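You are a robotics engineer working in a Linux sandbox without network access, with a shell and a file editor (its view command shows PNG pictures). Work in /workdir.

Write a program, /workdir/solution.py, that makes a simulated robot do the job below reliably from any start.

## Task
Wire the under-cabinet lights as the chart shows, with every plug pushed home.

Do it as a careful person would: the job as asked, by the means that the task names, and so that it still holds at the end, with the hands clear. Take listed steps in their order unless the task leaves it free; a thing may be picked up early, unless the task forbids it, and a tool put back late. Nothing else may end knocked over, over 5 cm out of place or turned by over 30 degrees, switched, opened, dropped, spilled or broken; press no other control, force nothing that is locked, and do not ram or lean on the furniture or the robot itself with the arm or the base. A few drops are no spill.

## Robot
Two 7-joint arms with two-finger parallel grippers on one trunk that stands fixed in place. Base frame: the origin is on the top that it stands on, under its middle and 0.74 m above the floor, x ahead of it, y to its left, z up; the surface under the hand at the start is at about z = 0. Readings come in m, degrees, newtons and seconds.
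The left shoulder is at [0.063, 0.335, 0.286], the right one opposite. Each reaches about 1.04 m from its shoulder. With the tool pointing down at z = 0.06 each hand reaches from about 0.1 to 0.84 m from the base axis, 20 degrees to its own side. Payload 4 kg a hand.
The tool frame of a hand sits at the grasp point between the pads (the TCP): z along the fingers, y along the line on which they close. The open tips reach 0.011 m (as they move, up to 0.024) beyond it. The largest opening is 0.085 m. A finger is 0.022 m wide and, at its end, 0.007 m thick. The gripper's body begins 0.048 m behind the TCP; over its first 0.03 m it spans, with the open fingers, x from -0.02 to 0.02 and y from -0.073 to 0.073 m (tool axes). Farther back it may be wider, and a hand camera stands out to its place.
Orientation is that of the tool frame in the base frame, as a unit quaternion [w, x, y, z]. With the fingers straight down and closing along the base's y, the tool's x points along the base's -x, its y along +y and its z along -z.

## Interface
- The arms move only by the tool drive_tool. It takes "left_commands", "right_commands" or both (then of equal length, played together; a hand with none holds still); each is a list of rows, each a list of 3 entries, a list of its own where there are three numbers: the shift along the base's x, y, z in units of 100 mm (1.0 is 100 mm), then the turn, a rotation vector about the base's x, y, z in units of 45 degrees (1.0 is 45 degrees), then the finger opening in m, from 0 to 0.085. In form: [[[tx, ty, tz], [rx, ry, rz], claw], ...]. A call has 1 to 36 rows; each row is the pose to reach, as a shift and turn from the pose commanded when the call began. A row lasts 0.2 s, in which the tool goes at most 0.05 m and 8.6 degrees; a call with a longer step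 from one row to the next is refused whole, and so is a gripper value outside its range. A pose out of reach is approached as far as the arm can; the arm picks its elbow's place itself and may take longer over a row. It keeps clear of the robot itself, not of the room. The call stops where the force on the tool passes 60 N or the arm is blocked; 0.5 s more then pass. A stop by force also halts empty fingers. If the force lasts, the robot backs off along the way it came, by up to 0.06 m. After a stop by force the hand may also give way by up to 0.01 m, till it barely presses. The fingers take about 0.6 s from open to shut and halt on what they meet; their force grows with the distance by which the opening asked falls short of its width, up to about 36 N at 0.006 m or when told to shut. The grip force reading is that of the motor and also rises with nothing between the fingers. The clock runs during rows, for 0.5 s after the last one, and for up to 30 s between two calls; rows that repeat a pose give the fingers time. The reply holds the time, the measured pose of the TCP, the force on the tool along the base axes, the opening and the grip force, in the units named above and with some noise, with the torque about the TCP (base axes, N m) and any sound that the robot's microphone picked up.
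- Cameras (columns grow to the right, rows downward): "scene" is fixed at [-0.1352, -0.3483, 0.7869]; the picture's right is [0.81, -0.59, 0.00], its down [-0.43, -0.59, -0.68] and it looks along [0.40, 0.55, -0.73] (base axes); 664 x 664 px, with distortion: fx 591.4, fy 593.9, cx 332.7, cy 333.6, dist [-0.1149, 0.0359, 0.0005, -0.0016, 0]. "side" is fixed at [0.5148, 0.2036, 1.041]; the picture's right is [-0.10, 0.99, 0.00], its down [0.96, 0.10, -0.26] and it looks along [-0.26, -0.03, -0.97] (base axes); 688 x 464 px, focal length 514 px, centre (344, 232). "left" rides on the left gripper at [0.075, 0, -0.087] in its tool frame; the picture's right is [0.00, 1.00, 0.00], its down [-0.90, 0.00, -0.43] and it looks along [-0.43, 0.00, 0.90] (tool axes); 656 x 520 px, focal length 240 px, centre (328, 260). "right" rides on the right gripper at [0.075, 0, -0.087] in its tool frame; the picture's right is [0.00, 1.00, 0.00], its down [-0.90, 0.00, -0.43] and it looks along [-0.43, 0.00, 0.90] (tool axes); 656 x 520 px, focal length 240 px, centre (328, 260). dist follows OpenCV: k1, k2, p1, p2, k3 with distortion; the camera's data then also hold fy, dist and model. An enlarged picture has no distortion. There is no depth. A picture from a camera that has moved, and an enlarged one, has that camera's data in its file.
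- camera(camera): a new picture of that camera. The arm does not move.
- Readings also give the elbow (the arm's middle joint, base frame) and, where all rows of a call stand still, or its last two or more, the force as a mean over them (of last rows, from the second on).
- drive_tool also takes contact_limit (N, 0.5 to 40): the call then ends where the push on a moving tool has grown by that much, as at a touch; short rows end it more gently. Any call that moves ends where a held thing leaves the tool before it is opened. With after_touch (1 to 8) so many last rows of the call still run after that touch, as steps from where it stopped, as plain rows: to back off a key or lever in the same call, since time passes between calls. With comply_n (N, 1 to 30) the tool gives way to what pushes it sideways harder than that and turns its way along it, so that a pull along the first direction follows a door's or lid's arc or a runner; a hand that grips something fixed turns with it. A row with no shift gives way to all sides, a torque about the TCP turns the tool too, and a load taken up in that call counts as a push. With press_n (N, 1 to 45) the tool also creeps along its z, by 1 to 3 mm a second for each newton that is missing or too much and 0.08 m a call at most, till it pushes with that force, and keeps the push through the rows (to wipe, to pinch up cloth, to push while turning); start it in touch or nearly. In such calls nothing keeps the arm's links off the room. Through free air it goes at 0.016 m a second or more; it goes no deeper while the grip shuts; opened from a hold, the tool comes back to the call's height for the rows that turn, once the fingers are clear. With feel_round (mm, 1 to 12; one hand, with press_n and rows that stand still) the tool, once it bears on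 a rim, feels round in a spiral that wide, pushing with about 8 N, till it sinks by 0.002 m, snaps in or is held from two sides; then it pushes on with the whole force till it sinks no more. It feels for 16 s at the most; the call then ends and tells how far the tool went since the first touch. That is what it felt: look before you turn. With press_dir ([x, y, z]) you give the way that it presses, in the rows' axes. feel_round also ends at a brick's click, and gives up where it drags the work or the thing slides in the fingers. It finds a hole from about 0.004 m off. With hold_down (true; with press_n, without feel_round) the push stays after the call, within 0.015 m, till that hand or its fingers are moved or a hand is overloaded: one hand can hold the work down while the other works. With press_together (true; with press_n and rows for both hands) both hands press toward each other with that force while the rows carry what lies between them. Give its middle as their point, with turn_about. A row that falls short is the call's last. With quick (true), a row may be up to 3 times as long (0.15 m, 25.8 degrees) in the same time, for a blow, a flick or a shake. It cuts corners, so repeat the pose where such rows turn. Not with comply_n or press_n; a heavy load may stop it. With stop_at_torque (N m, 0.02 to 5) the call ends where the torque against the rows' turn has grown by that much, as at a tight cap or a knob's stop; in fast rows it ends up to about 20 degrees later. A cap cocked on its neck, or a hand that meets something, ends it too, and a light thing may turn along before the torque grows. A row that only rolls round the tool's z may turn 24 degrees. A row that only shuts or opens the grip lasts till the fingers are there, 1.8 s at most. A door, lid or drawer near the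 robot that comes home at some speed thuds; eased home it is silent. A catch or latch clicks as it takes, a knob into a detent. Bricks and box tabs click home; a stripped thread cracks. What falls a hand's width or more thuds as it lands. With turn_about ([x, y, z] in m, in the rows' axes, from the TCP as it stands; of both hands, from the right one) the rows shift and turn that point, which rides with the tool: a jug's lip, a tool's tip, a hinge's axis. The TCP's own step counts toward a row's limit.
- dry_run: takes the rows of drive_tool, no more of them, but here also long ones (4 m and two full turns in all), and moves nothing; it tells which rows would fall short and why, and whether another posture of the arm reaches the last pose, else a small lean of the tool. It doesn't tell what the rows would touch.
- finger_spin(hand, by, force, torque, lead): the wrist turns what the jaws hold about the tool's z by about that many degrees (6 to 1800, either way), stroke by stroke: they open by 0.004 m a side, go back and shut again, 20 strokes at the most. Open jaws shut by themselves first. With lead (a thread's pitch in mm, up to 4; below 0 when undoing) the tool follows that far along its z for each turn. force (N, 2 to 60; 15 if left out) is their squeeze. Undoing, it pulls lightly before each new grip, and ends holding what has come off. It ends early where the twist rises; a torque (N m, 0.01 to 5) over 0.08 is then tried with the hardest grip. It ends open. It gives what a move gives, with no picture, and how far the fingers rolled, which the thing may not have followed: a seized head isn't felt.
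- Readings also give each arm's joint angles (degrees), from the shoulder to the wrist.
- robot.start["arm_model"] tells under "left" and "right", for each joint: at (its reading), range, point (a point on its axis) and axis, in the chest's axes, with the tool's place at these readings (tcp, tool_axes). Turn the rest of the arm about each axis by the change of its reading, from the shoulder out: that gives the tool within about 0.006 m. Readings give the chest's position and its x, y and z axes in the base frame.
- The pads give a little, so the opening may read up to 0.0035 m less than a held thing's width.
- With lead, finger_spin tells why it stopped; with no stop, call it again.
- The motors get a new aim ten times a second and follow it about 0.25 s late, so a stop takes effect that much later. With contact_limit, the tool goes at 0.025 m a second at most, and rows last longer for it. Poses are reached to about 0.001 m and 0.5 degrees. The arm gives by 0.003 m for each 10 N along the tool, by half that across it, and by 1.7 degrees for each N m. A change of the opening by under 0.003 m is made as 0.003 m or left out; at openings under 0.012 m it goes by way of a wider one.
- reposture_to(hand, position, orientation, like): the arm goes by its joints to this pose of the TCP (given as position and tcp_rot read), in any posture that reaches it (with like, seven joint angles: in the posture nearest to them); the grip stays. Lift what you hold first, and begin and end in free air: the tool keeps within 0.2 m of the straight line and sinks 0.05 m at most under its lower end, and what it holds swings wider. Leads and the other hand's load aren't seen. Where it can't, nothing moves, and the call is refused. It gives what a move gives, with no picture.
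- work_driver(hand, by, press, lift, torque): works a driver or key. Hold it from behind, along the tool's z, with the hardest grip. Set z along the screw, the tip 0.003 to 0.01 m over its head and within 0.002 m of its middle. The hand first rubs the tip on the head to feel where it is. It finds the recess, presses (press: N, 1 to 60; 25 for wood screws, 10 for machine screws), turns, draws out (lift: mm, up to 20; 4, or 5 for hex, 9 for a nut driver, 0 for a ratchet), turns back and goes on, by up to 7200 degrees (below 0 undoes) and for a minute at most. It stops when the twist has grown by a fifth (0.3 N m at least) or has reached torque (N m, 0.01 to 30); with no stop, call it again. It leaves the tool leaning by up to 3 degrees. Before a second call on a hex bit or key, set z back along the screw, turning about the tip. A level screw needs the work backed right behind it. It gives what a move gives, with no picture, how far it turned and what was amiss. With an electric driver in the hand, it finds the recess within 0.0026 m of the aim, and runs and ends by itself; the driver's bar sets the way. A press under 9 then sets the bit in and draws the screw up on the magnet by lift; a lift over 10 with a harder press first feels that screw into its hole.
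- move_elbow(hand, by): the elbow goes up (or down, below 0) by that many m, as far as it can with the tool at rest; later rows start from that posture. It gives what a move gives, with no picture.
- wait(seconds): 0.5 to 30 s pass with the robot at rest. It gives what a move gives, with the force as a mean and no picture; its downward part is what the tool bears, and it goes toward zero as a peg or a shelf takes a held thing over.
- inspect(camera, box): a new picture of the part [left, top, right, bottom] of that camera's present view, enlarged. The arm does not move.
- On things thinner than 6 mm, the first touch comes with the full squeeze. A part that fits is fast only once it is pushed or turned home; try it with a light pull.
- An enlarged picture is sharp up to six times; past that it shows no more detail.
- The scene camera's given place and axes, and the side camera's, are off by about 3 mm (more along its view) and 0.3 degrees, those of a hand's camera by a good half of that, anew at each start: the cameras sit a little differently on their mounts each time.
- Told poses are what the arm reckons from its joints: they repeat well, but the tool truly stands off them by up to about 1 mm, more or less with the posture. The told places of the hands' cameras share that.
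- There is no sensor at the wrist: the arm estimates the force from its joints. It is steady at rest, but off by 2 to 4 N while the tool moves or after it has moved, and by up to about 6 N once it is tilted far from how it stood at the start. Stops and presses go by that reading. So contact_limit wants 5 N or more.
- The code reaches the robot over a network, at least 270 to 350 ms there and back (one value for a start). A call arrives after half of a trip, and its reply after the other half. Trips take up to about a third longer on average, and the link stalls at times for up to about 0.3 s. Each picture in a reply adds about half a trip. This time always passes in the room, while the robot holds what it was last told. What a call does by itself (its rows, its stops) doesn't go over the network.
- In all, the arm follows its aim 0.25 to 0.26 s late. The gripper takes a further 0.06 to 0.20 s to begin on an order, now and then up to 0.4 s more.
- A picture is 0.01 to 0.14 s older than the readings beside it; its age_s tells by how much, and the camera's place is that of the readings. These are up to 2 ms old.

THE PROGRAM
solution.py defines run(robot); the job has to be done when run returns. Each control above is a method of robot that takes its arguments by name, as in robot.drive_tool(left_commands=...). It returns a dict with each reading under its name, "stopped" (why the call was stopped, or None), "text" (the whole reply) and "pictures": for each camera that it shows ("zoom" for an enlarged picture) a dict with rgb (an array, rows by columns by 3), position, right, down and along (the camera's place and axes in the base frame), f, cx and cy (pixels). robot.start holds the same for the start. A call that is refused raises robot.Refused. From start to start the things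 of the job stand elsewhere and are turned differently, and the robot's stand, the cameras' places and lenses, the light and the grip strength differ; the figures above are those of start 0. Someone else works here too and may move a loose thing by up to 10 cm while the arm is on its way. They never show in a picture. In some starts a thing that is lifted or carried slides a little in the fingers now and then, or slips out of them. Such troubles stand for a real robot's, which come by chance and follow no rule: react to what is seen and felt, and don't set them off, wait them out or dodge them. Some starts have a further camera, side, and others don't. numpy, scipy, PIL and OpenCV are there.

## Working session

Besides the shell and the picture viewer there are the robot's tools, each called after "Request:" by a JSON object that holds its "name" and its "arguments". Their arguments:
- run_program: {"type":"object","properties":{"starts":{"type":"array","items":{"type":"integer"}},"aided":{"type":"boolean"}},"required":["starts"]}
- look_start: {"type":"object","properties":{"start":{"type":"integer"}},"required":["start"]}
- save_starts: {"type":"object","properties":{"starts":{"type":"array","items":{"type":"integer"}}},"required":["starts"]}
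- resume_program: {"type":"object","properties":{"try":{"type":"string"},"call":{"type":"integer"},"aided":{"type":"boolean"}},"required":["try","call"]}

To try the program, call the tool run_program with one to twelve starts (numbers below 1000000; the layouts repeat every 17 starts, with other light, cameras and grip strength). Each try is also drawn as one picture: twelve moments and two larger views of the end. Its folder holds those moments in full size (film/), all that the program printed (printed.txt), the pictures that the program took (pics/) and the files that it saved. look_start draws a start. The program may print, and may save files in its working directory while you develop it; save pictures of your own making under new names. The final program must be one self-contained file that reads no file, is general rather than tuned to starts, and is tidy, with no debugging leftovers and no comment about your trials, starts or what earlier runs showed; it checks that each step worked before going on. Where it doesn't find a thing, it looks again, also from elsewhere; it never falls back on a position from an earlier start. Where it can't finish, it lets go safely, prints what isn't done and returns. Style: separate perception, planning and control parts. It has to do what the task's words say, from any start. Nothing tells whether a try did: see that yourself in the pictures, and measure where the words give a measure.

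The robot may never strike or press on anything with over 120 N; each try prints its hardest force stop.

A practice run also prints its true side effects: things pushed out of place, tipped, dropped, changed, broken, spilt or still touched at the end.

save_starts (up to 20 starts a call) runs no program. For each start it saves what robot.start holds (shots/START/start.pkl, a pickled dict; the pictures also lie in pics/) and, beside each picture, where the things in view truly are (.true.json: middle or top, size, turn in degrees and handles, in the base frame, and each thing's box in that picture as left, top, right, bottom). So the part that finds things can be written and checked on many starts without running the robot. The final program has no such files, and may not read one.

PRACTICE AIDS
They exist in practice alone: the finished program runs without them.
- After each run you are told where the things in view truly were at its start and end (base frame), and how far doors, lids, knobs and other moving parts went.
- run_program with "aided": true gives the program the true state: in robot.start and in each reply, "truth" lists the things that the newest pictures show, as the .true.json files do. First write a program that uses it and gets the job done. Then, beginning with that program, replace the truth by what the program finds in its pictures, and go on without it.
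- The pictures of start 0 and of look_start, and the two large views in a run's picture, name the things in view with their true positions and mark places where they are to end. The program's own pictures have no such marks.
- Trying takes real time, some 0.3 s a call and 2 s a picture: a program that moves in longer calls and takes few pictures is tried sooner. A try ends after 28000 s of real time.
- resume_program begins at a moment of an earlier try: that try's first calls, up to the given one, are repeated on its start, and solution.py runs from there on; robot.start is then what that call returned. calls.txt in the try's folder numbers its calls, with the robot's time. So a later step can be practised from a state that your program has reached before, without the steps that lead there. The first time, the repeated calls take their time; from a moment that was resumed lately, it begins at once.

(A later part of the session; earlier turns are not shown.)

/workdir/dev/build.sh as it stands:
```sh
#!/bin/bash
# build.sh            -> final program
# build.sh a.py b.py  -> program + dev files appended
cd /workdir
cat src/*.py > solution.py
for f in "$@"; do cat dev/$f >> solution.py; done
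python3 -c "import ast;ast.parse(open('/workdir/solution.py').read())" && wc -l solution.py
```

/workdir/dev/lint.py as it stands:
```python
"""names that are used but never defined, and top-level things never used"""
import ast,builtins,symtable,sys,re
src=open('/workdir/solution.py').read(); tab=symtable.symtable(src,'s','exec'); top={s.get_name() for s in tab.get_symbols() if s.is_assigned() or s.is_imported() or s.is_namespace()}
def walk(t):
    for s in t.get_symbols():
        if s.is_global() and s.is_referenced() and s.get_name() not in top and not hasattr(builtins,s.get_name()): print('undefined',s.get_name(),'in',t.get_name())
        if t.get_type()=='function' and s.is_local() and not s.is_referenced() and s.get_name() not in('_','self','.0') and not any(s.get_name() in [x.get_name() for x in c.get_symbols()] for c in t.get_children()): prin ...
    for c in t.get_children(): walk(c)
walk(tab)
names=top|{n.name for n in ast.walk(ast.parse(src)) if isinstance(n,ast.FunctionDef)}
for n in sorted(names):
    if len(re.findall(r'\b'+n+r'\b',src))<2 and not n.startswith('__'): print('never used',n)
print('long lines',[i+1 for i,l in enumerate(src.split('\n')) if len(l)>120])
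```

```bash
cd /workdir && cat src/60_plan.py
```

```text
# =============================================================================
# Planning: what an arm can do
# =============================================================================

TRANSIT_HEIGHT = 0.10
CARRY_RISE = 0.03
HOVER = 0.06
EASY_TWIST = 140
CHANGE_OF_HANDS = 1.0


class ArmModel:
    """An arm as shoulder, elbow and wrist, for judging how well it can follow a path."""

    def __init__(self, model, chest):
        points = np.array(model["point"])
        self.mast, self.foot, self.other_foot = chest.point([np.zeros(3), points[0], points[0] * [1, -1, 1]])[:, :2]
        self.shoulder = chest.point(points[1])
        self.upper = np.linalg.norm(points[3] - points[1])
        self.fore = np.linalg.norm(points[5] - points[3])
        self.hand = np.linalg.norm(np.array(model["tcp"]) - points[5])
        self.swivel_sign = np.sign(model["axis"][0][2])
        self.twist_sign = np.sign(np.dot(model["axis"][6], model["tool_axes"][2]))
        self.board = None
        self.other_hand = None

    def wrist(self, pose):
        return pose.origin - self.hand * pose.axes[:, 2]

    def _posture(self, wrists, axes, swing):
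        """The elbows, the wrist's hinges, its bends and its twists, with the elbow swung so far from its top."""
        reach = np.linalg.norm(wrists - self.shoulder, axis=1, keepdims=True)
        line, swing = (wrists - self.shoulder) / reach, np.radians(swing)[:, None]
        run = (self.upper ** 2 + reach ** 2 - self.fore ** 2) / (2 * reach)
        rise = unit(UP - line * line[:, 2:]) * np.sqrt(np.maximum(self.upper ** 2 - run ** 2, 0))
        elbows = self.shoulder + line * run + rise * np.cos(swing) + np.cross(rise, line) * np.sin(swing)
        forearm, across, along = unit(wrists - elbows), axes[:, :, 1], axes[:, :, 2]
        hinges = np.cross(along, forearm)
        bends = np.arccos(np.clip(np.sum(forearm * along, axis=1), -1, 1))
        twists = np.arctan2(np.sum(np.cross(hinges, across) * along, axis=1), np.sum(hinges * across, axis=1))
        return elbows, hinges, np.degrees(bends), np.degrees(np.unwrap(twists))

    def plain_joints(self, pose):
        """Roughly the joint angles at that pose with the elbow on top and the shoulder facing the wrist."""
        wrist = self.wrist(pose)
        (elbow,), _, (bend,), (twist,) = self._posture(wrist[None], pose.axes[None], np.zeros(1))
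        upper, fore = unit(elbow - self.shoulder), unit(wrist - elbow)
        lean, fold = np.degrees(np.arccos([upper[2], np.dot(upper, fore)]))
        return np.array([self.swivel_sign * heading_of(wrist - self.shoulder), lean, 0.0, fold, 0.0, bend,
                         self.twist_sign * twist])

    def _can_relieve(self, wrists, axes, twists):
        """Whether swinging the elbow, short of the board's back, keeps the wrist off the end of its twist."""
        elbows = self._posture(wrists, axes, np.sign(twists) * np.clip(np.abs(twists) - EASY_TWIST, 0, 80))[0]
        if self.board.local(elbows)[:, 0].max() > max(0.2, self.board.local(self.shoulder)[0] + 0.035):
            return False
        relief = np.abs(wrap(self._posture(wrists, axes, np.sign(twists) * 70)[3] - twists))
        return np.all(np.abs(twists) - np.minimum(relief, 48) < 171)

    def _crowding(self, wrists):
        """A cost for coming near the robot's mast, the other arm's foot and the other hand."""
        spans, offset = wrists[:, :2] - self.foot, self.mast - self.foot
        shares = np.clip(spans @ offset / np.sum(spans ** 2, axis=1), 0, 1)
        to_mast = np.linalg.norm(spans * shares[:, None] - offset, axis=1).min()
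        to_foot, to_hand = (np.linalg.norm(wrists[:, :2] - place[:2], axis=1).min()
                            for place in (self.other_foot, self.other_hand))
        if to_mast < 0.13 or to_foot < 0.175:
            return np.inf
        return beyond(0.17 - to_mast, 0.02) + beyond(0.23 - to_foot, 0.03) + beyond(0.32 - to_hand, 0.04)

    def strain(self, poses, twist_now=None):
        """Zero for an easy path, growing toward the joints' ends, infinite beyond them.

        With twist_now the arm stands at the first pose; without, its wrist may be wound either way.
        """
        axes = np.array([pose.axes for pose in poses])
        wrists = np.array([pose.origin for pose in poses]) - self.hand * axes[:, :, 2]
        ahead = slice(0 if twist_now is None else min(2, len(poses) - 1), None)
        reach = np.linalg.norm(wrists[ahead] - self.shoulder, axis=1)
        slack = self.upper + self.fore - reach.max()
        if slack < 0.006 or reach.min() < 0.255:
            return np.inf
        _, hinges, bends, twists = self._posture(wrists, axes, np.zeros(len(poses)))
        anchor = (twists.max() + twists.min()) / 2 if twist_now is None else twists[0] - twist_now
        twists -= 360 * np.round(anchor / 360)
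        wrists, axes, hinges, bends, twists = (values[ahead] for values in (wrists, axes, hinges, bends, twists))
        bent_back = np.sum(hinges * unit(np.cross(wrists - self.shoulder, UP)), axis=1) < -0.05
        if bends.max() > 113 or bends.min() < 6 or bent_back.any() or not self._can_relieve(wrists, axes, twists):
            return np.inf
        return float(beyond(0.035 - slack, 0.02) + beyond(0.30 - reach.min(), 0.03) + self._crowding(wrists)
                     + beyond(25 - bends.min(), 10) + beyond(bends.max() - 103, 8)
                     + beyond(np.abs(twists).max() - EASY_TWIST, 40))

    def sweep(self, start, end, spin=0.0, step=0.04):
        """Poses from start to end that keep the wrist over a straight line."""
        path = interpolate(start, end, step, spin)
        first, last = self.wrist(start), self.wrist(end)
        for share, pose in zip(np.arange(1, len(path) + 1) / len(path), path):
            pose.origin[:2] += (first + share * (last - first) - self.wrist(pose))[:2]
        return path

    def route(self, start, end, spin=0.0):
        """Up to a free height, across, and down to the end."""
        above_start = start.at_height(max(start.origin[2], TRANSIT_HEIGHT))
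        above_end = end.at_height(max(end.origin[2], TRANSIT_HEIGHT))
        path = interpolate(start, above_start, 0.04) if start.origin[2] < TRANSIT_HEIGHT - 0.005 else []
        path += self.sweep(above_start, above_end, spin)
        return path + (interpolate(above_end, end, 0.03) if end.origin[2] < TRANSIT_HEIGHT else [])


def plan_route(arm, start, twist, goal, then=()):
    """(cost, poses) of the easiest way through free air to the goal: direct, or by a stop in easy reach."""
    def rated(route):
        return arm.strain([start, *route, *then], twist) + 0.02 * len(route), route

    options = [rated(arm.route(start, goal, spin)) for spin in (0, 360, -360)]
    if min(cost for cost, _ in options) > arm.strain([goal, *then]) + 3:
        azimuth = heading_of((start.origin + goal.origin) / 2 - arm.shoulder)
        for radius, heading in itertools.product((0.35, 0.5), (tool_angles(start)[0], tool_angles(goal)[0])):
            stop = tool_frame((arm.shoulder + radius * turn(azimuth)[:, 0]) * [1, 1, 0] + 0.2 * UP, heading)
            if arm.board.local(stop.origin)[0] < 0.03:
                options += [rated(arm.route(start, stop, first) + arm.route(stop, goal, second))
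                            for first, second in ((0, 0), (360, 0), (-360, 0), (0, 360), (0, -360))]
    return min(options, key=lambda option: option[0])


def park_place(arm):
    """A place high up and out to the arm's own side, or as far round as the board allows."""
    limit = max(0.1, arm.board.local(arm.shoulder)[0] - 0.03)
    places = [(arm.shoulder + 0.36 * turn(azimuth)[:, 0]) * [1, 1, 0] + 0.30 * UP
              for azimuth in np.sign(arm.shoulder[1]) * np.arange(55.0, -60.0, -5.0)]
    return next((place for place in places if arm.board.local(place)[0] <= limit), places[0])


def park_pose(arm, start, twist):
    poses = [tool_frame(park_place(arm), tool_angles(start)[0] + swing) for swing in range(-150, 181, 30)]
    return min(poses, key=lambda pose: plan_route(arm, start, twist, pose)[0] + 3 * arm.strain([pose]))


def rest_pose(arm, start):
    """An easy pose near the start, from which a way to most places is open."""
    azimuth = np.clip(heading_of(start.origin - arm.shoulder), -45, 45)
    place = arm.board.local(arm.shoulder + 0.45 * turn(azimuth)[:, 0])
    return tool_frame(arm.board.point([min(place[0], -0.05), place[1], 0.2]), tool_angles(start)[0])


def plan_look(arms, working, board, place, pitch, leeway):
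    """The hand and pose for a picture from that place (board axes), or from about `leeway` to its side."""
    options = []
    for (side, arm), share, roll in itertools.product(arms.items(), np.linspace(-3, 3, 19), (0, 22, -22)):
        if roll * share <= 0:
            pose = board @ tool_frame(place + np.array([0.0, share * leeway, 0.0]), 0.0, roll, pitch)
            cost = 2 * arm.strain([pose]) + share ** 2 + (roll / 22) ** 2
            options.append((cost + CHANGE_OF_HANDS * (side != working), side, pose))
    return min(options, key=lambda option: option[0])[1:]


def socket_groups(names):
    """These sockets, in groups that one picture can show."""
    groups = []
    for name in sorted(names, key=SOCKETS.get):
        if not groups or SOCKETS[name] - SOCKETS[groups[-1][0]] > 0.13:
            groups.append([])
        groups[-1].append(name)
    return groups


def calibration_poses(arm, board):
    """Sockets, the easiest first, with poses from which a hand's camera sees them from different sides."""
    def poses_for(name):
        return [frame(board.point(socket_place(name)), board.heading + swing) @ tool_frame([-back, 0.0, height])
                for swing, back, height in ((-30, 0.035, 0.05), (0, 0.02, 0.13), (0, 0.055, 0.04), (30, 0.035, 0.05))]

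    names = sorted(SOCKETS, key=lambda name: arm.strain(poses_for(name)) - len(neighbours(name)))
    return [(name, poses_for(name)) for name in names]


def neighbours(socket):
    return [name for name, y in SOCKETS.items() if 0 < abs(y - SOCKETS[socket]) < 0.045]


def clears_board(tool, board, taken):
    """Whether the nearly shut gripper keeps off the board and the plugs in the taken sockets."""
    outline = [(0.011, 0.018, 0.024), (0.011, 0.018, 0.005), (0.012, 0.03, -0.015), (0.02, 0.05, -0.035),
               (0.022, 0.066, -0.05), (0.045, 0.045, -0.08)]
    points = [(x * i, y * j, z) for x, y, z in outline for i in (-1, 0, 1) for j in (-1, -0.5, 0, 0.5, 1)]
    depth, side, height = board.local(tool.point([*points, (0.095, 0.025, -0.075), (0.095, -0.025, -0.075)])).T
    along = (side > BOARD_RIGHT - 0.01) & (side < BOARD_LEFT + 0.01)
    hits = along & ((depth > BOARD_FRONT - 0.003) & (height < BOARD_TOP + 0.004) | (depth > -0.003) & (height < 0.062))
    among_plugs = (depth > -PLUG_TAIL - 0.008) & (height < SOCKET_HEIGHT + 0.012)
    for socket in taken:
        hits |= among_plugs & (np.abs(side - SOCKETS[socket]) < 0.011)
    return not hits.any()


# =============================================================================
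# Planning: taking a plug to its socket
# =============================================================================

def backed(tool, distance):
    return tool.shifted(-distance * tool.axes[:, 2])


def pinch_pose(point, heading, pitch, roll, clearance, opening):
    """The tool pose with the pads about a point, as deep as the table allows."""
    lean, tip = np.radians([pitch, roll])
    corner = FINGER_HALF_WIDTH * abs(np.sin(lean)) + (opening / 2 + FINGER_THICKNESS) * abs(np.sin(tip))
    depth = min((point[2] - clearance - corner) / (np.cos(lean) * np.cos(tip)), 0.0045)
    return backed(tool_frame(point, heading, roll, pitch), FINGER_REACH - depth)


def plug_grasp(plug, pitch, roll, clearance):
    """The tool pose that takes a plug by its body, with the fingers clear of its front."""
    lean = np.radians(pitch)
    back = 0.0040 + FINGER_HALF_WIDTH / np.cos(lean) + 0.012 * max(-np.tan(lean), 0.0)
    heading, _, own_pitch = turn_angles(plug.axes)
    return pinch_pose(plug.point([-back, 0, 0]), heading, pitch + own_pitch, roll, clearance, PLUG_OPENING)


def hold_of(grasp, plug):
    """The plug's pose in the tool's axes once the pads have centred and squared it."""
    hold = grasp.inverse() @ plug
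    along = unit(hold.axes[:, 0] * [1, 0, 1])
    across = np.array([0.0, 1.0, 0.0])
    return Frame(hold.origin * [1, 0, 1], np.column_stack([along, across, np.cross(along, across)]))


def seat_pose(board, socket, roll=0.0):
    return board @ frame(socket_place(socket), 0.0, roll)


def before_seat(seat, hold, distance):
    """The tool pose that holds the plug's body this far before the socket."""
    return seat @ frame([-distance, 0, 0]) @ hold.inverse()


def fingers_lead(hold):
    """How far the fingers stand out past the front of the plug's body, at the height of the housings."""
    corners = box_corners((-FINGER_HALF_WIDTH, FINGER_HALF_WIDTH), (0.0,), (FINGER_REACH - 0.022, FINGER_REACH))
    return hold.local(corners)[:, 0].max()


def carry_path(arm, start, end, step=0.03):
    height = max(start.origin[2], end.origin[2]) + CARRY_RISE
    lifted, arrived = start.at_height(height), end.at_height(height)
    return interpolate(start, lifted, step) + arm.sweep(lifted, arrived, step=step) + interpolate(arrived, end, step)


def stand_off(pitch, seat_roll):
    """How far before its socket a held plug shows against the table rather than the board."""
    return 0.06 + 0.0011 * max(pitch, 0) + 0.0004 * abs(seat_roll)


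@dataclass
class Situation:
    """What a step is planned from."""
    arms: dict
    working: str  # the hand that is not parked
    table: TableMap
    taken: list  # the filled sockets
    tries: int  # how many steps have been spent on this plug
    pinched: list  # where its cord has been pinched in them


@dataclass
class Transfer:
    """How one hand takes a plug (pitch, roll) and offers it to a socket (seat_roll)."""
    side: str
    plug: Plug
    socket: str
    pitch: float
    roll: float
    seat_roll: float
    cost: float = 0.0

    def grasp(self, clearance=LOW_TIPS):
        return plug_grasp(self.plug.pose, self.pitch, self.roll, clearance)

    def seat(self, board):
        return seat_pose(board, self.socket, self.seat_roll)

    def offer(self, board, hold):
        return before_seat(self.seat(board), hold, stand_off(self.pitch, self.seat_roll))

    def path(self, arm, board):
        grasp = self.grasp()
        hold = hold_of(grasp, self.plug.pose)
        return [backed(grasp, HOVER), grasp, *carry_path(arm, grasp, self.offer(board, hold), 0.08),
                before_seat(self.seat(board), hold, -0.004)]


def transfers(now, plug, socket):
    """All ways to take that plug to the socket."""
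    board = now.table.board
    seat_rolls = (0, 10, -10, 20, -20) + (() if neighbours(socket) else (28, -28, 34, -34, 39, -39))
    for (side, arm), pitch in itertools.product(now.arms.items(), (0, 8, -8, 15, -15, 22, 30)):
        grasps = {roll: plug_grasp(plug.pose, pitch, roll, LOW_TIPS) for roll in (0, 8, -8)}
        roll = min(grasps, key=lambda roll: arm.strain([grasps[roll]]) + (roll / 5) ** 2)
        if np.isinf(arm.strain([grasps[roll]])) or not clears_board(grasps[roll], board, now.taken):
            continue
        hold = hold_of(grasps[roll], plug.pose)

        def seating_cost(seat_roll):
            seat, gaps = seat_pose(board, socket, seat_roll), (stand_off(pitch, seat_roll), -0.004)
            return arm.strain([before_seat(seat, hold, gap) for gap in gaps]) + (seat_roll / 25) ** 2

        transfer = Transfer(side, plug, socket, pitch, roll, min(seat_rolls, key=seating_cost))
        transfer.cost = (arm.strain(transfer.path(arm, board)) + (pitch / 14) ** 2 + (roll / 5) ** 2
                         + (transfer.seat_roll / 25) ** 2 + CHANGE_OF_HANDS * (side != now.working))
        if np.isfinite(transfer.cost):
            yield transfer


def is_free(table, plug):
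    return plug.mishaps < 2 and finger_room(table, plug) is not None


def plan_transfer(now, options):
    """The easiest transfer of the most fitting of these free plugs, or None."""
    ways = []
    for plug, socket, cost in options:
        cost += 3 * plug.mishaps + (finger_room(now.table, plug) > LOW_TIPS)
        ways += [(cost + 0.15 * way.cost, way) for way in transfers(now, plug, socket)]
    return min(ways, key=lambda entry: entry[0])[1] if ways else None


# =============================================================================
# Planning: bringing a plug to where a transfer is open
# =============================================================================

def lying_costs(now, plug, socket, middles, forwards):
    """How badly the plug would lie with its middle and its pin's way at each of these.

    The more tries it has taken, the farther it is to move.
    """
    table, board = now.table, now.table.board
    room = ndimage.distance_transform_edt(table.clutter(plug, plug.cord) == 0) * table.CELL
    spines = middles[:, None] + forwards[:, None] * np.array([-0.015, 0.0, 0.015])[:, None] + table.HEIGHT * UP
    reach = np.min([np.linalg.norm(middles[:, :2] - arm.shoulder[:2], axis=1) for arm in now.arms.values()], axis=0)
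    moved = np.linalg.norm((middles - plug.middle)[:, :2], axis=1)
    return (beyond(0.032 - table.at(room, spines, 0.02).min(axis=1), 0.006) + off_limits(board, middles)
            + beyond(reach - 0.64, 0.03) + beyond(0.23 - reach, 0.02)
            + beyond(1 - moved / (0.035 + 0.02 * min(now.tries, 6)), 0.15)
            + 5 * (1 - table.at(table.seen.astype(np.float32), spines).mean(axis=1))
            + beyond(np.linalg.norm(middles - board.point([-0.1, SOCKETS[socket], 0.0]), axis=1), 0.3)
            + 0.7 * (1 - forwards @ board.axes[:, 0]))


def off_limits(board, points):
    """A cost for lying too near the board or the table's edge."""
    depths = board.local(points)[:, 0]
    return beyond(depths + 0.085, 0.01) + beyond(-0.255 - depths, 0.015)


@dataclass
class Relay:
    """One hand takes a plug, from behind or (flip) from its front, and lays its middle down at the goal."""
    side: str
    plug: Plug
    flip: float
    pitch: float
    goal: Frame

    def grasp(self, clearance=LOW_TIPS):
        return pinch_pose(self.plug.middle, self.plug.pose.heading + self.flip, self.pitch, 0.0, clearance,
                          PLUG_OPENING)

    def release(self, grasp):
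        lying = frame(self.plug.middle * [1, 1, 0], self.plug.pose.heading)
        return (self.goal @ lying.inverse() @ grasp).shifted(0.003 * UP)

    def path(self, arm, board):
        grasp = self.grasp()
        return [backed(grasp, HOVER), grasp, *carry_path(arm, grasp, self.release(grasp), 0.08)]


def plan_relay(now, plug, socket):
    """The easiest way to lay a free plug down facing the board, such that a transfer can follow, or None."""
    board = now.table.board
    goals = [board @ frame([depth, side, 0.0], heading) for depth in np.arange(-0.22, -0.08, 0.03)
             for side in np.arange(-0.36, 0.4, 0.03) for heading in (0, 30, -30)]
    middles, forwards = np.array([goal.origin for goal in goals]), np.array([goal.axes[:, 0] for goal in goals])
    costs = lying_costs(now, plug, socket, middles, forwards) + np.linalg.norm(middles - plug.middle, axis=1) / 0.15
    if plug.mate is not None and plug.mate.socket:
        costs += beyond(np.linalg.norm(middles - plug.mate.tail, axis=1) - 0.6 * CORD_LENGTH, 0.01)
    for choice in np.argsort(costs)[:8]:
        laid = replace(plug, pose=goals[choice] @ frame([BODY_LENGTH / 2, 0.0, BODY_HALF]))
        relays = []
        for (side, arm), flip, pitch in itertools.product(now.arms.items(), (0, 180), (0, 15, -15, 30, -30)):
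            relay = Relay(side, plug, flip, pitch, goals[choice])
            if all(clears_board(pose, board, now.taken) for pose in (relay.grasp(), relay.release(relay.grasp()))):
                cost = arm.strain(relay.path(arm, board)) + (pitch / 14) ** 2 + CHANGE_OF_HANDS * (side != now.working)
                relays += [(cost, relay)] if np.isfinite(cost) else []
        if relays and any(transfers(now, laid, socket)):
            return min(relays, key=lambda entry: entry[0])[1]
    return None


@dataclass
class Tug:
    """One hand pinches a cord at a point (with that heading and pitch) and drags it by shift."""
    side: str
    colour: str
    point: np.ndarray
    heading: float
    pitch: float
    opening: float
    cost: float
    shift: np.ndarray = None

    def pinch(self, clearance=0.001):
        return pinch_pose(self.point, self.heading, self.pitch, 0.0, clearance, self.opening)

    def path(self):
        lifted = self.pinch().shifted(0.016 * UP)
        return [backed(self.pinch(), HOVER), self.pinch(), lifted, lifted.shifted(self.shift)]


def pinches(now, plug):
    """(index, tug) for the best pinch at each point of the plug's cord that lies bare."""
    table, cord, mate = now.table, plug.cord, plug.mate
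    clutter = table.clutter(plug, cord)
    last = len(cord) - (28 if mate is not None and mate.socket else 6)
    for index in range(5, last, 3):
        point, along = cord[index], heading_of(cord[index - 2] - cord[index + 2])
        if table.at(table.layers[plug.colour], cord[index - 2:index + 3]).mean() < 0.4:
            continue
        if any(np.linalg.norm(point - spot) < 0.018 for spot in now.pinched):
            continue
        options, spot_cost = [], index / 15 + beyond(cords_between_pads(table, point, along) - 1.15, 0.17)
        for skew, opening in ((0, 0.016), (20, 0.022), (-20, 0.022), (38, 0.028), (-38, 0.028)):
            reach = opening / 2 + FINGER_THICKNESS + 0.002
            footprint = frame(point, along + skew).point(patch((-0.014, 0.014), (-reach, reach), 0.0))
            crowd = table.at(clutter, footprint).sum()
            for (side, arm), flip, pitch in itertools.product(now.arms.items(), (0, 180), (0, 20, -20, -35, -48)):
                cost = (spot_cost + crowd / 10 + (skew / 22) ** 2 + (pitch / 28) ** 2
                        + CHANGE_OF_HANDS * (side != now.working))
                options.append(Tug(side, plug.colour, point, along + skew + flip, pitch, opening, cost))
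        best, lowest = None, np.inf
        for tug in sorted(options, key=lambda tug: tug.cost):
            if tug.cost < lowest:
                pinch = tug.pinch()
                tug.cost += now.arms[tug.side].strain([backed(pinch, HOVER), pinch])
                if tug.cost < lowest and clears_board(pinch, table.board, now.taken):
                    best, lowest = tug, tug.cost
        if best is not None:
            yield index, best


def trail(chain, shifts):
    """Where the points of a chain end when its first one is dragged by each of the shifts."""
    links = np.linalg.norm(np.diff(chain, axis=0), axis=1)
    points = np.repeat(chain[None], len(shifts), axis=0)
    for share in np.linspace(0, 1, 31)[1:]:
        points[:, 0] = chain[0] + share * shifts
        for k, link in enumerate(links):
            points[:, k + 1] = points[:, k] + link * unit(points[:, k + 1] - points[:, k])
    return points


def plan_tug(now, plug, socket):
    """The pull on its cord that leaves the plug lying free and in easy reach, or None."""
    board = now.table.board
    shifts = np.array([length * turn(heading)[:, 0] for heading in range(0, 360, 15)
                       for length in (0.05, 0.07, 0.09, 0.12, 0.15, 0.19, 0.24, 0.3)])
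    tugs = []
    for index, tug in sorted(pinches(now, plug), key=lambda entry: entry[1].cost)[:10]:
        chain = np.array([*plug.cord[index:0:-3], plug.tail, plug.middle]) * [1, 1, 0]
        ends = trail(chain, shifts)
        middles, drops = ends[:, -1], ends[:, 0]
        costs = (tug.cost + lying_costs(now, plug, socket, middles, unit(middles - ends[:, -2]))
                 + off_limits(board, drops) + np.linalg.norm(shifts, axis=1) / 0.15)
        if plug.mate is not None and plug.mate.socket:
            spare = np.linalg.norm(np.diff(plug.cord[index:], axis=0), axis=1).sum() - 0.035
            costs[np.linalg.norm(drops - plug.mate.tail, axis=1) > spare] = np.inf
        for choice in np.argsort(costs)[:12]:
            option = replace(tug, shift=shifts[choice], cost=costs[choice])
            option.cost += now.arms[tug.side].strain(option.path())
            if np.isfinite(option.cost) and clears_board(option.pinch().shifted(option.shift), board, now.taken):
                tugs.append(option)
    return min(tugs, key=lambda tug: tug.cost, default=None)


# =============================================================================
# Planning: the next step
# =============================================================================

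def hidden_mate(plug):
    """A stand-in for the plug that must be at the far end of this one's cord. It can only be pulled at."""
    pose = frame(plug.cord[-1], heading_of(plug.cord[-1] - plug.cord[-3])) @ frame([PLUG_TAIL, 0.0, 0.0])
    return Plug(plug.colour, pose, mate=plug, cord=plug.cord[::-1], mishaps=2)


def next_plugs(link, links, loose, seated, board, bold):
    """(plug, socket, cost) for each plug that may go into a socket of this link next.

    With `bold`, a lead will do of which only one plug shows.
    """
    def place_of(*plugs):
        return np.mean([board.local(plug.middle)[1] for plug in plugs])

    empty = [end for end in link.ends if end not in seated]
    if len(empty) == 1:
        first = next(seated[end] for end in link.ends if end in seated)
        if first.mate in loose:
            return [(first.mate, empty[0], 0.0)]
        return [(hidden_mate(first), empty[0], 0.0)] if bold else []
    own = [plug for plug in loose if plug.colour == link.colour]
    leads = [(plug, plug.mate) for plug in own if plug.mate in loose and place_of(plug) > place_of(plug.mate)]
    if not leads:
        return [(plug, end, abs(place_of(plug) - SOCKETS[end]) / 0.1)
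                for plug in own for end in empty if bold and plug.mate is None]
    rank = sum(other.colour == link.colour and other.place > link.place and not set(other.ends) & set(seated)
               for other in links)
    lead = sorted(leads, key=lambda lead: -place_of(*lead))[min(rank, len(leads) - 1)]
    options = []
    for plug, socket in zip(lead, sorted(link.ends, key=lambda end: -SOCKETS[end])):
        span = np.linalg.norm(board.point(socket_place(socket)) - plug.mate.middle)
        options.append((plug, socket, beyond(span - 0.2, 0.1) + beyond(0.14 - span, 0.05)))
    return options


def plan_step(now, options):
    """A transfer where one is open, else a relay, else a tug, else None.

    A plug is rather brought into the open than plugged in while another cord touches it, or while it is
    not certain to belong to the lead that it is to complete. Both scruples fade as the tries go by.
    """
    def sure(choices):
        return [(plug, socket, cost) for plug, socket, cost in choices
                if plug.mate is None or not plug.mate.socket or plug.certainty >= min(18, 30 - 2.5 * now.tries)]

    free = [(plug, socket, cost) for plug, socket, cost in options if is_free(now.table, plug)]
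    bare = [(plug, socket, cost) for plug, socket, cost in free if now.tries >= 4 or not is_touched(now.table, plug)]
    relays = (plan_relay(now, plug, socket) for plug, socket, _ in bare)
    tugs = (plan_tug(now, plug, socket) for plug, socket, _ in options)
    return (plan_transfer(now, sure(bare)) or next(filter(None, relays), None)
            or min(filter(None, tugs), key=lambda tug: tug.cost, default=None) or plan_transfer(now, sure(free)))
```

```bash
cd /workdir; cat dev/hooks.py dev/spies.py dev/t_touch.py dev/sum.sh dev/seg.sh; ls runs
```

```text
# ---- development hooks (never part of the final program) ----
import pickle as _pk, time as _time, traceback as _tb, os as _os
np.set_printoptions(precision=4, suppress=True, linewidth=220)
_LOG = None
def log(*a):
    if _LOG: print(*a, file=_LOG, flush=True)
class DevStop(BaseException): pass
def _strip(r):
    r = dict(r)
    if r.get('pictures'): r['pictures'] = {k: {kk: vv for kk, vv in p.items() if kk != 'rgb'} for k, p in r['pictures'].items()}
    return r
class Rec:
    def __init__(s, robot):
        s._r = robot; s.start = robot.start; s.Refused = robot.Refused; s.calls = [('start', {}, _strip(robot.start))]; s.truth = robot.start.get('truth'); s.npic = 0
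    def __getattr__(s, name):
        def call(**kw):
            try: r = getattr(s._r, name)(**kw)
            except s.Refused as e:
                log('   REFUSED', name, e); s.calls.append((name, kw, str(e))); raise
            s.calls.append((name, kw, _strip(r)))
            n = len(s.calls) - 1
            if r.get('pictures'):
                s.truth = r.get('truth'); log(f'   #{n} pic{s.npic}', name, kw); s.npic += len(r['pictures'])
            elif 'left_position' in r:
                h = kw.get('hand') or ('left' if 'left_commands' in kw else 'right')
                q = r[h + '_tcp_rot']; p = Frame(np.array(r[h + '_position']), Rotation.from_quat([*q[1:], q[0]]).as_matrix())
                extra = [l[:200] for l in r['text'].split('\n') if not l.startswith(("left_", "right_", "chest", "time", "stops so far", "left joints", "right joints"))]
                opts = {k: (np.round(v, 2).tolist() if isinstance(v, list) else v) for k, v in kw.items() if 'commands' not in k}
                log(f'   #{n} t{r["time"]}', h[0], len(kw.get(h + '_commands', [])), opts or '', p.origin, tool_angles(p).round(1), 'F', r[h + '_force'], 'w', r[h + '_gripper_width'], 'j7', r[h + '_joint angles'][6], extra or '')
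            return r
        return call
def spy(owner, name, show):
    g = globals(); f = g[name] if owner is None else getattr(owner, name)
    def wrapped(*a, **k):
        t = _time.process_time()
        try: out = f(*a, **k)
        except Exception as e:
            log(name, 'raised', repr(e)); raise
        try:
            s = show(out, *a, **k)
            if s is not None: log(f'{name} [{_time.process_time() - t:.1f}s]', s)
        except Exception: log(name, 'spy failed', _tb.format_exc())
        return out
    if owner is None: g[name] = wrapped
    else: setattr(owner, name, wrapped)
REC = None
def true_plugs():
    return [frame(t['centre'], t['yaw'] + 90) @ frame([0.008, 0, 0]) for t in (REC.truth or []) if 'plug' in t['name']]
def vs_truth(pose):
    T = true_plugs()
    if not T: return ''
    t = min(T, key=lambda t: np.linalg.norm(t.origin - pose.origin))
    return f'err {(pose.point([-0.008,0,0]) - t.point([-0.008,0,0])) @ pose.axes * 1000} dh {wrap(pose.heading - t.heading):.1f}'
_run = run
def run(robot):
    global _LOG, REC
    _LOG = open(getattr(robot, 'log_name', 'log.txt') if 'Replay' in type(robot).__name__ else 'log.txt', 'w'); REC = Rec(robot)
    try: _run(REC)
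    except DevStop: pass
    except Exception: log(_tb.format_exc()); print(_tb.format_exc())
    finally:
        log('cpu', _time.process_time())
        if 'Replay' not in type(robot).__name__: _pk.dump(REC.calls, open('rec.pkl', 'wb'))
def _p(plug): return f'{plug.colour[0]}{plug.middle[:2].round(3)}h{plug.pose.heading:.0f}' if plug is not None else 'None'
spy(Hand, 'calibrate', lambda out, h, b: f'{h.side} {out} {h.calibration.values * 1000} {h.calibration.board.origin}')
spy(Hand, 'sight_sockets', lambda out, h, v, names, s: f'{list(out)} of {names} miss {np.abs(h.calibration._misses(h.calibration.values)[-1]) * 1000 if out else None}' if len(names) == 1 else None)
spy(Job, 'survey', lambda out, j, y: f'y={y:.2f} ' + ' | '.join(f'{_p(p)}>{(p.mate.socket or j.loose.index(p.mate)) if p.mate else None} c{p.certainty:.0f}' for p in j.loose))
spy(None, 'plan_transfer', lambda t, *a: 'none' if t is None else f'{t.side} {_p(t.plug)} -> {t.socket} pitch {t.pitch} roll {t.roll} seat {t.seat_roll} cost {t.cost:.1f} sure {t.plug.certainty:.0f}')
spy(None, 'plan_tug', lambda t, now, plug, *a: 'none' if t is None else f'{_p(plug)} {t.side} at {t.point} h{t.heading:.0f} pitch {t.pitch} open {t.opening} shift {t.shift} cost {t.cost:.1f}')
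spy(None, 'plan_step', lambda t, now, options: f'NOTE no step; {len(options)} options' if t is None else None)
spy(None, 'hidden_mate', lambda t, plug: f'NOTE phantom {_p(t)}')
spy(None, 'finger_room', lambda out, table, plug: f'{_p(plug)} {out} ' + vs_truth(plug.pose))
_fits = []
spy(None, 'fit_plug', lambda out, *a: _fits.append(out))
def _held(pose, view, colour, tool, exp):
    if pose is None: return 'none'
    fit = next(f for f in _fits[::-1] if f.pose is pose); del _fits[:]
    moved, turned = exp.local(pose.origin) * 1000, turn_angles(exp.axes.T @ pose.axes).round(1)
    return f'match {fit.body_match:.2f} {fit.end_match:.2f} moved {moved} {turned} ' + vs_truth(pose) + (' NOTE slid' if np.abs(moved).max() > 2 or np.abs(turned).max() > 4 else '')
spy(None, 'fit_held_plug', _held)
spy(None, 'enter', lambda out, hand, seat, hold: f'{out} at {seat.local((hand.pose @ hold).origin) * 1000}')
spy(None, 'push_home', lambda out, hand, seat, hold: f'{out}')
spy(None, 'plan_relay', lambda t, now, plug, *a: 'NOTE none' if t is None else f'NOTE {_p(plug)} {t.side} flip {t.flip} pitch {t.pitch} to {t.goal.origin} h{t.goal.heading:.0f}')
spy(None, 'read_chart', lambda out, *a: 'NOTE unread' if out is None else str([l.ends for l in out]))
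for _n in ('take', 'plug_in', 'push_again', 'pull', 'lay_over'): spy(None, _n, lambda *a: None)
spy(Hand, 'travel', lambda *a, **k: None)
spy(None, 'rest_pose', lambda out, *a: 'NOTE rest')
spy(None, 'is_touched', lambda out, table, plug: f'NOTE {_p(plug)}' if out else None)
spy(Hand, 'recover', lambda out, h: f'NOTE {h.contorted} {h.joints}')
spy(Job, 'is_empty', lambda out, j, name: f'NOTE {name} {out}')
def _gap(out, view, colour, seat):
    m = max(f.match for f in _fits[-3:]); del _fits[:]
    return f'{colour} {seat.origin} {None if out is None else round(out * 1000, 1)} match {m:.2f}' + (' NOTE' if out is None or abs(out) > 0.0015 else '')
spy(None, 'seated_gap', _gap)
import sys,pickle,glob; sys.path.insert(0,'/workdir/dev')
import numpy as np, cv2, replay
new=replay.program(); crops=[]; seen=set(); run=sys.argv[1]
R=replay.Replay(run); m=replay.program(R.dir+'/solution.py'); f=m.Job.survey; counts=[]; old_touched=m.is_touched
def survey(job,y):
    t=f(job,y); T=new.TableMap.__new__(new.TableMap); T.__dict__.update(t.__dict__)
    for p in job.loose:
        a,b=bool(old_touched(t,p)),bool(new.is_touched(T,p)); counts.append((a,b))
        key=(tuple((p.middle[:2]/0.012).round()),a,b)
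        if a!=b and key not in seen:
            seen.add(key); v=t.view_of(p.middle)
            g=new.plane_grid(p.middle-0.035*(t.board.axes[:,0]+t.board.axes[:,1]),t.board.axes[:,0]*0.0005,t.board.axes[:,1]*0.0005,140,140)
            c=np.ascontiguousarray(v.sample(g)[0].astype(np.uint8)[::-1,:,::-1]); cv2.putText(c,f'{run[-4:]} {R.n} {b}',(2,12),0,0.42,(0,0,255),1); crops.append(c)
    return t
m.Job.survey=survey; m.run(R); print(run,len(counts),'flagged',np.sum(counts,axis=0),end='; '); pickle.dump(crops,open(f'/tmp/touch_{run}.pkl','wb'))
#!/bin/bash
# sum.sh RUNPREFIX : notable events
for d in /workdir/runs/$1*; do echo "== $(basename $d)"; grep -E "raised|REFUSED|Traceback|Error|plan_tug|feel_round|out of reach|heard: [^s]|left the|slid|stopped in row.*(60 N|block)|push_home.*False|calibrate.*False|fit_held_plug.*none|NOTE|enter.*False" $d/log.txt | sed 's/the force on the tool changed[^]]*/TOUCH/; s/stopped in row \([0-9]*\) ([a-z]* hand): /r\1 /g; s/, .press_dir.: \[[^]]*\]//' | cut -c1-${2:-220}; echo "snaps: $(grep 'heard: snap' $d/log.txt | grep -o "press_n': [0-9]*" | cut -d' ' -f2 | tr '\n' ' ') min certainty: $(grep '^survey' $d/log.txt | grep -o ' c[0-9]*' | tr -d ' c' | sort -n | head -3 | tr '\n' ' ')"; done
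#!/bin/bash
# seg.sh RUN from to : log between two call numbers
f=$(ls -d /workdir/runs/$1* | tail -1)/log.txt
awk -v a=$2 -v b=$3 '/^   #/{n=substr($1,2)+0} n>=a&&n<=b' $f | sed 's/the force on the tool changed[^]]*/TOUCH/; s/stopped in row \([0-9]*\) ([a-z]* hand): /r\1 /g; s/, .press_dir.: \[[^]]*\]//' | cut -c1-${4:-300}
002_start0
003_start0
004_start0
005_start9
006_start0
006_start8
006_start9
007_start0
008_start0
009_start13
009_start3
009_start8
009_start9
010_start10
010_start2
010_start25
010_start31
010_start33
010_start6
012_start1701
012_start1704
012_start1710
012_start1711
013_start1710
014_start1710
014_start2042
014_start2045
014_start2046
014_start2047
014_start2052
014_start2054
014_start2055
015_start2042
015_start2046
015_start3019
016_start3019
017_start1710
018_start3009
018_start3010
018_start3012
018_start3013
018_start3017
018_start3018
018_start3019
018_start3020
019_start4082
019_start4085
019_start4086
019_start4087
019_start4092
019_start4093
019_start4094
019_start4095
019_start4096
020_start5100
020_start5101
020_start5103
020_start5104
020_start5108
020_start5109
020_start5110
020_start5111
020_start5112
020_start5115
021_start5101
022_start5101
023_start4087
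023_start5101
023_start5110
```

```bash
cd /workdir && dev/build.sh hooks.py spies.py && python3 dev/lint.py | grep -v "unused local" | head
```

```text
2171 solution.py
never used _os
long lines [2087, 2091, 2103, 2104, 2105, 2106, 2130, 2134, 2141, 2143, 2144, 2145, 2146, 2156, 2160, 2170]
```

Request:
{"name": "run_program", "arguments": {"starts": [4087], "aided": true}}

```text
start 4087: the program ran to its end; ended at 554 s after 244 calls; force stops 0; side effects: none; picture: runs/024_start4087/film.png
truly, at the start (base frame, m): black link lead middle [0.205, 0.377, 0.002]; black plug middle [0.308, 0.42, 0.006], turned -82.0 degrees; black plug middle [0.316, 0.365, 0.006], turned -82.0 degrees; black link lead middle [0.2, 0.224, 0.002]; black plug middle [0.3, 0.273, 0.006], turned -79.0 degrees; black plug middle [0.312, 0.218, 0.006], turned -79.0 degrees; white link lead middle [0.18, 0.046, 0.002]; white plug middle [0.284, 0.086, 0.006], turned -83.0 degrees; white plug middle [0.291, 0.031, 0.006], turned -83.0 degrees; white link lead middle [0.195, -0.134, 0.002]; white plug middle [0.28, -0.062, 0.006], turned -64.0 degrees; white plug middle [0.304, -0.113, 0.006], turned -64.0 degrees; white link lead middle [0.218, -0.321, 0.002]; white plug middle [0.299, -0.244, 0.006], turned -61.0 degrees; white plug middle [0.326, -0.293, 0.006], turned -61.0 degrees; wiring chart middle [0.619, 0.059, 0.133], turned -92.0 degrees
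truly, at the end (base frame, m): black link lead middle [0.266, 0.327, 0.012]; black plug middle [0.373, 0.37, 0.031], turned -90.0 degrees; black plug middle [0.374, 0.289, 0.031], turned -90.0 degrees; black link lead middle [0.267, 0.155, 0.013]; black plug middle [0.373, 0.251, 0.031], turned -89.0 degrees; black plug middle [0.374, 0.067, 0.031], turned -91.0 degrees; white link lead middle [0.269, 0.061, 0.012]; white plug middle [0.374, 0.155, 0.031], turned -89.0 degrees; white plug middle [0.374, -0.047, 0.031], turned -91.0 degrees; white link lead middle [0.267, -0.059, 0.012]; white plug middle [0.374, 0.029, 0.031], turned -89.0 degrees; white plug middle [0.374, -0.15, 0.031], turned -91.0 degrees; white link lead middle [0.274, -0.134, 0.014]; white plug middle [0.374, -0.009, 0.031], turned -90.0 degrees; white plug middle [0.374, -0.265, 0.031], turned -90.0 degrees
```

```bash
cd /workdir && dev/sum.sh 024 260; grep -E "seated_gap" runs/024_start4087/log.txt
```

```text
== 024_start4087
is_touched [0.0s] NOTE b[0.297 0.272]h11
is_touched [0.0s] NOTE b[0.3   0.268]h44
plan_tug [0.4s] b[0.3   0.268]h44 left at [0.2359 0.2333 0.0018] h191 pitch 20 open 0.016 shift [-0.0311 -0.1159  0.    ] cost 2.8
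fit_held_plug [0.2s] match 0.85 0.86 moved [-0.9597 -0.3191  1.6018] [-0.1 -0.  -6.8] err [-0.3401 -0.242   1.7068] dh 0.1 NOTE slid
   #121 t292.5 r 8 {'press_n': 36, 'comply_n': 3} [0.3662 0.2509 0.0501] [ 0.9 -0.1  3.1] F [-0.1, -2.2, -0.7] w 0.012 j7 108.3 ['r8 the arm was blocked; the commanded pose is now the measured one']
snaps: 24 24 14 30 14 14 14 24 24 14  min certainty: 28 40 40 
seated_gap [0.0s] white [ 0.3807 -0.2655  0.032 ] -1.3 match 0.96
seated_gap [0.0s] white [ 0.381  -0.1505  0.032 ] -1.4 match 0.97
seated_gap [0.0s] white [ 0.3813 -0.0475  0.032 ] -0.4 match 0.92
seated_gap [0.0s] white [ 0.3814 -0.0095  0.032 ] -0.3 match 0.95
seated_gap [0.0s] white [0.3814 0.0285 0.032 ] -0.5 match 0.97
seated_gap [0.0s] black [0.3815 0.0665 0.032 ] -0.5 match 0.97
seated_gap [0.0s] white [0.3817 0.1545 0.032 ] -0.0 match 0.97
seated_gap [0.0s] black [0.382 0.251 0.032] 0.1 match 0.98
seated_gap [0.0s] black [0.3821 0.289  0.032 ] 0.5 match 0.98
seated_gap [0.0s] black [0.3823 0.37   0.032 ] 0.5 match 0.98
```

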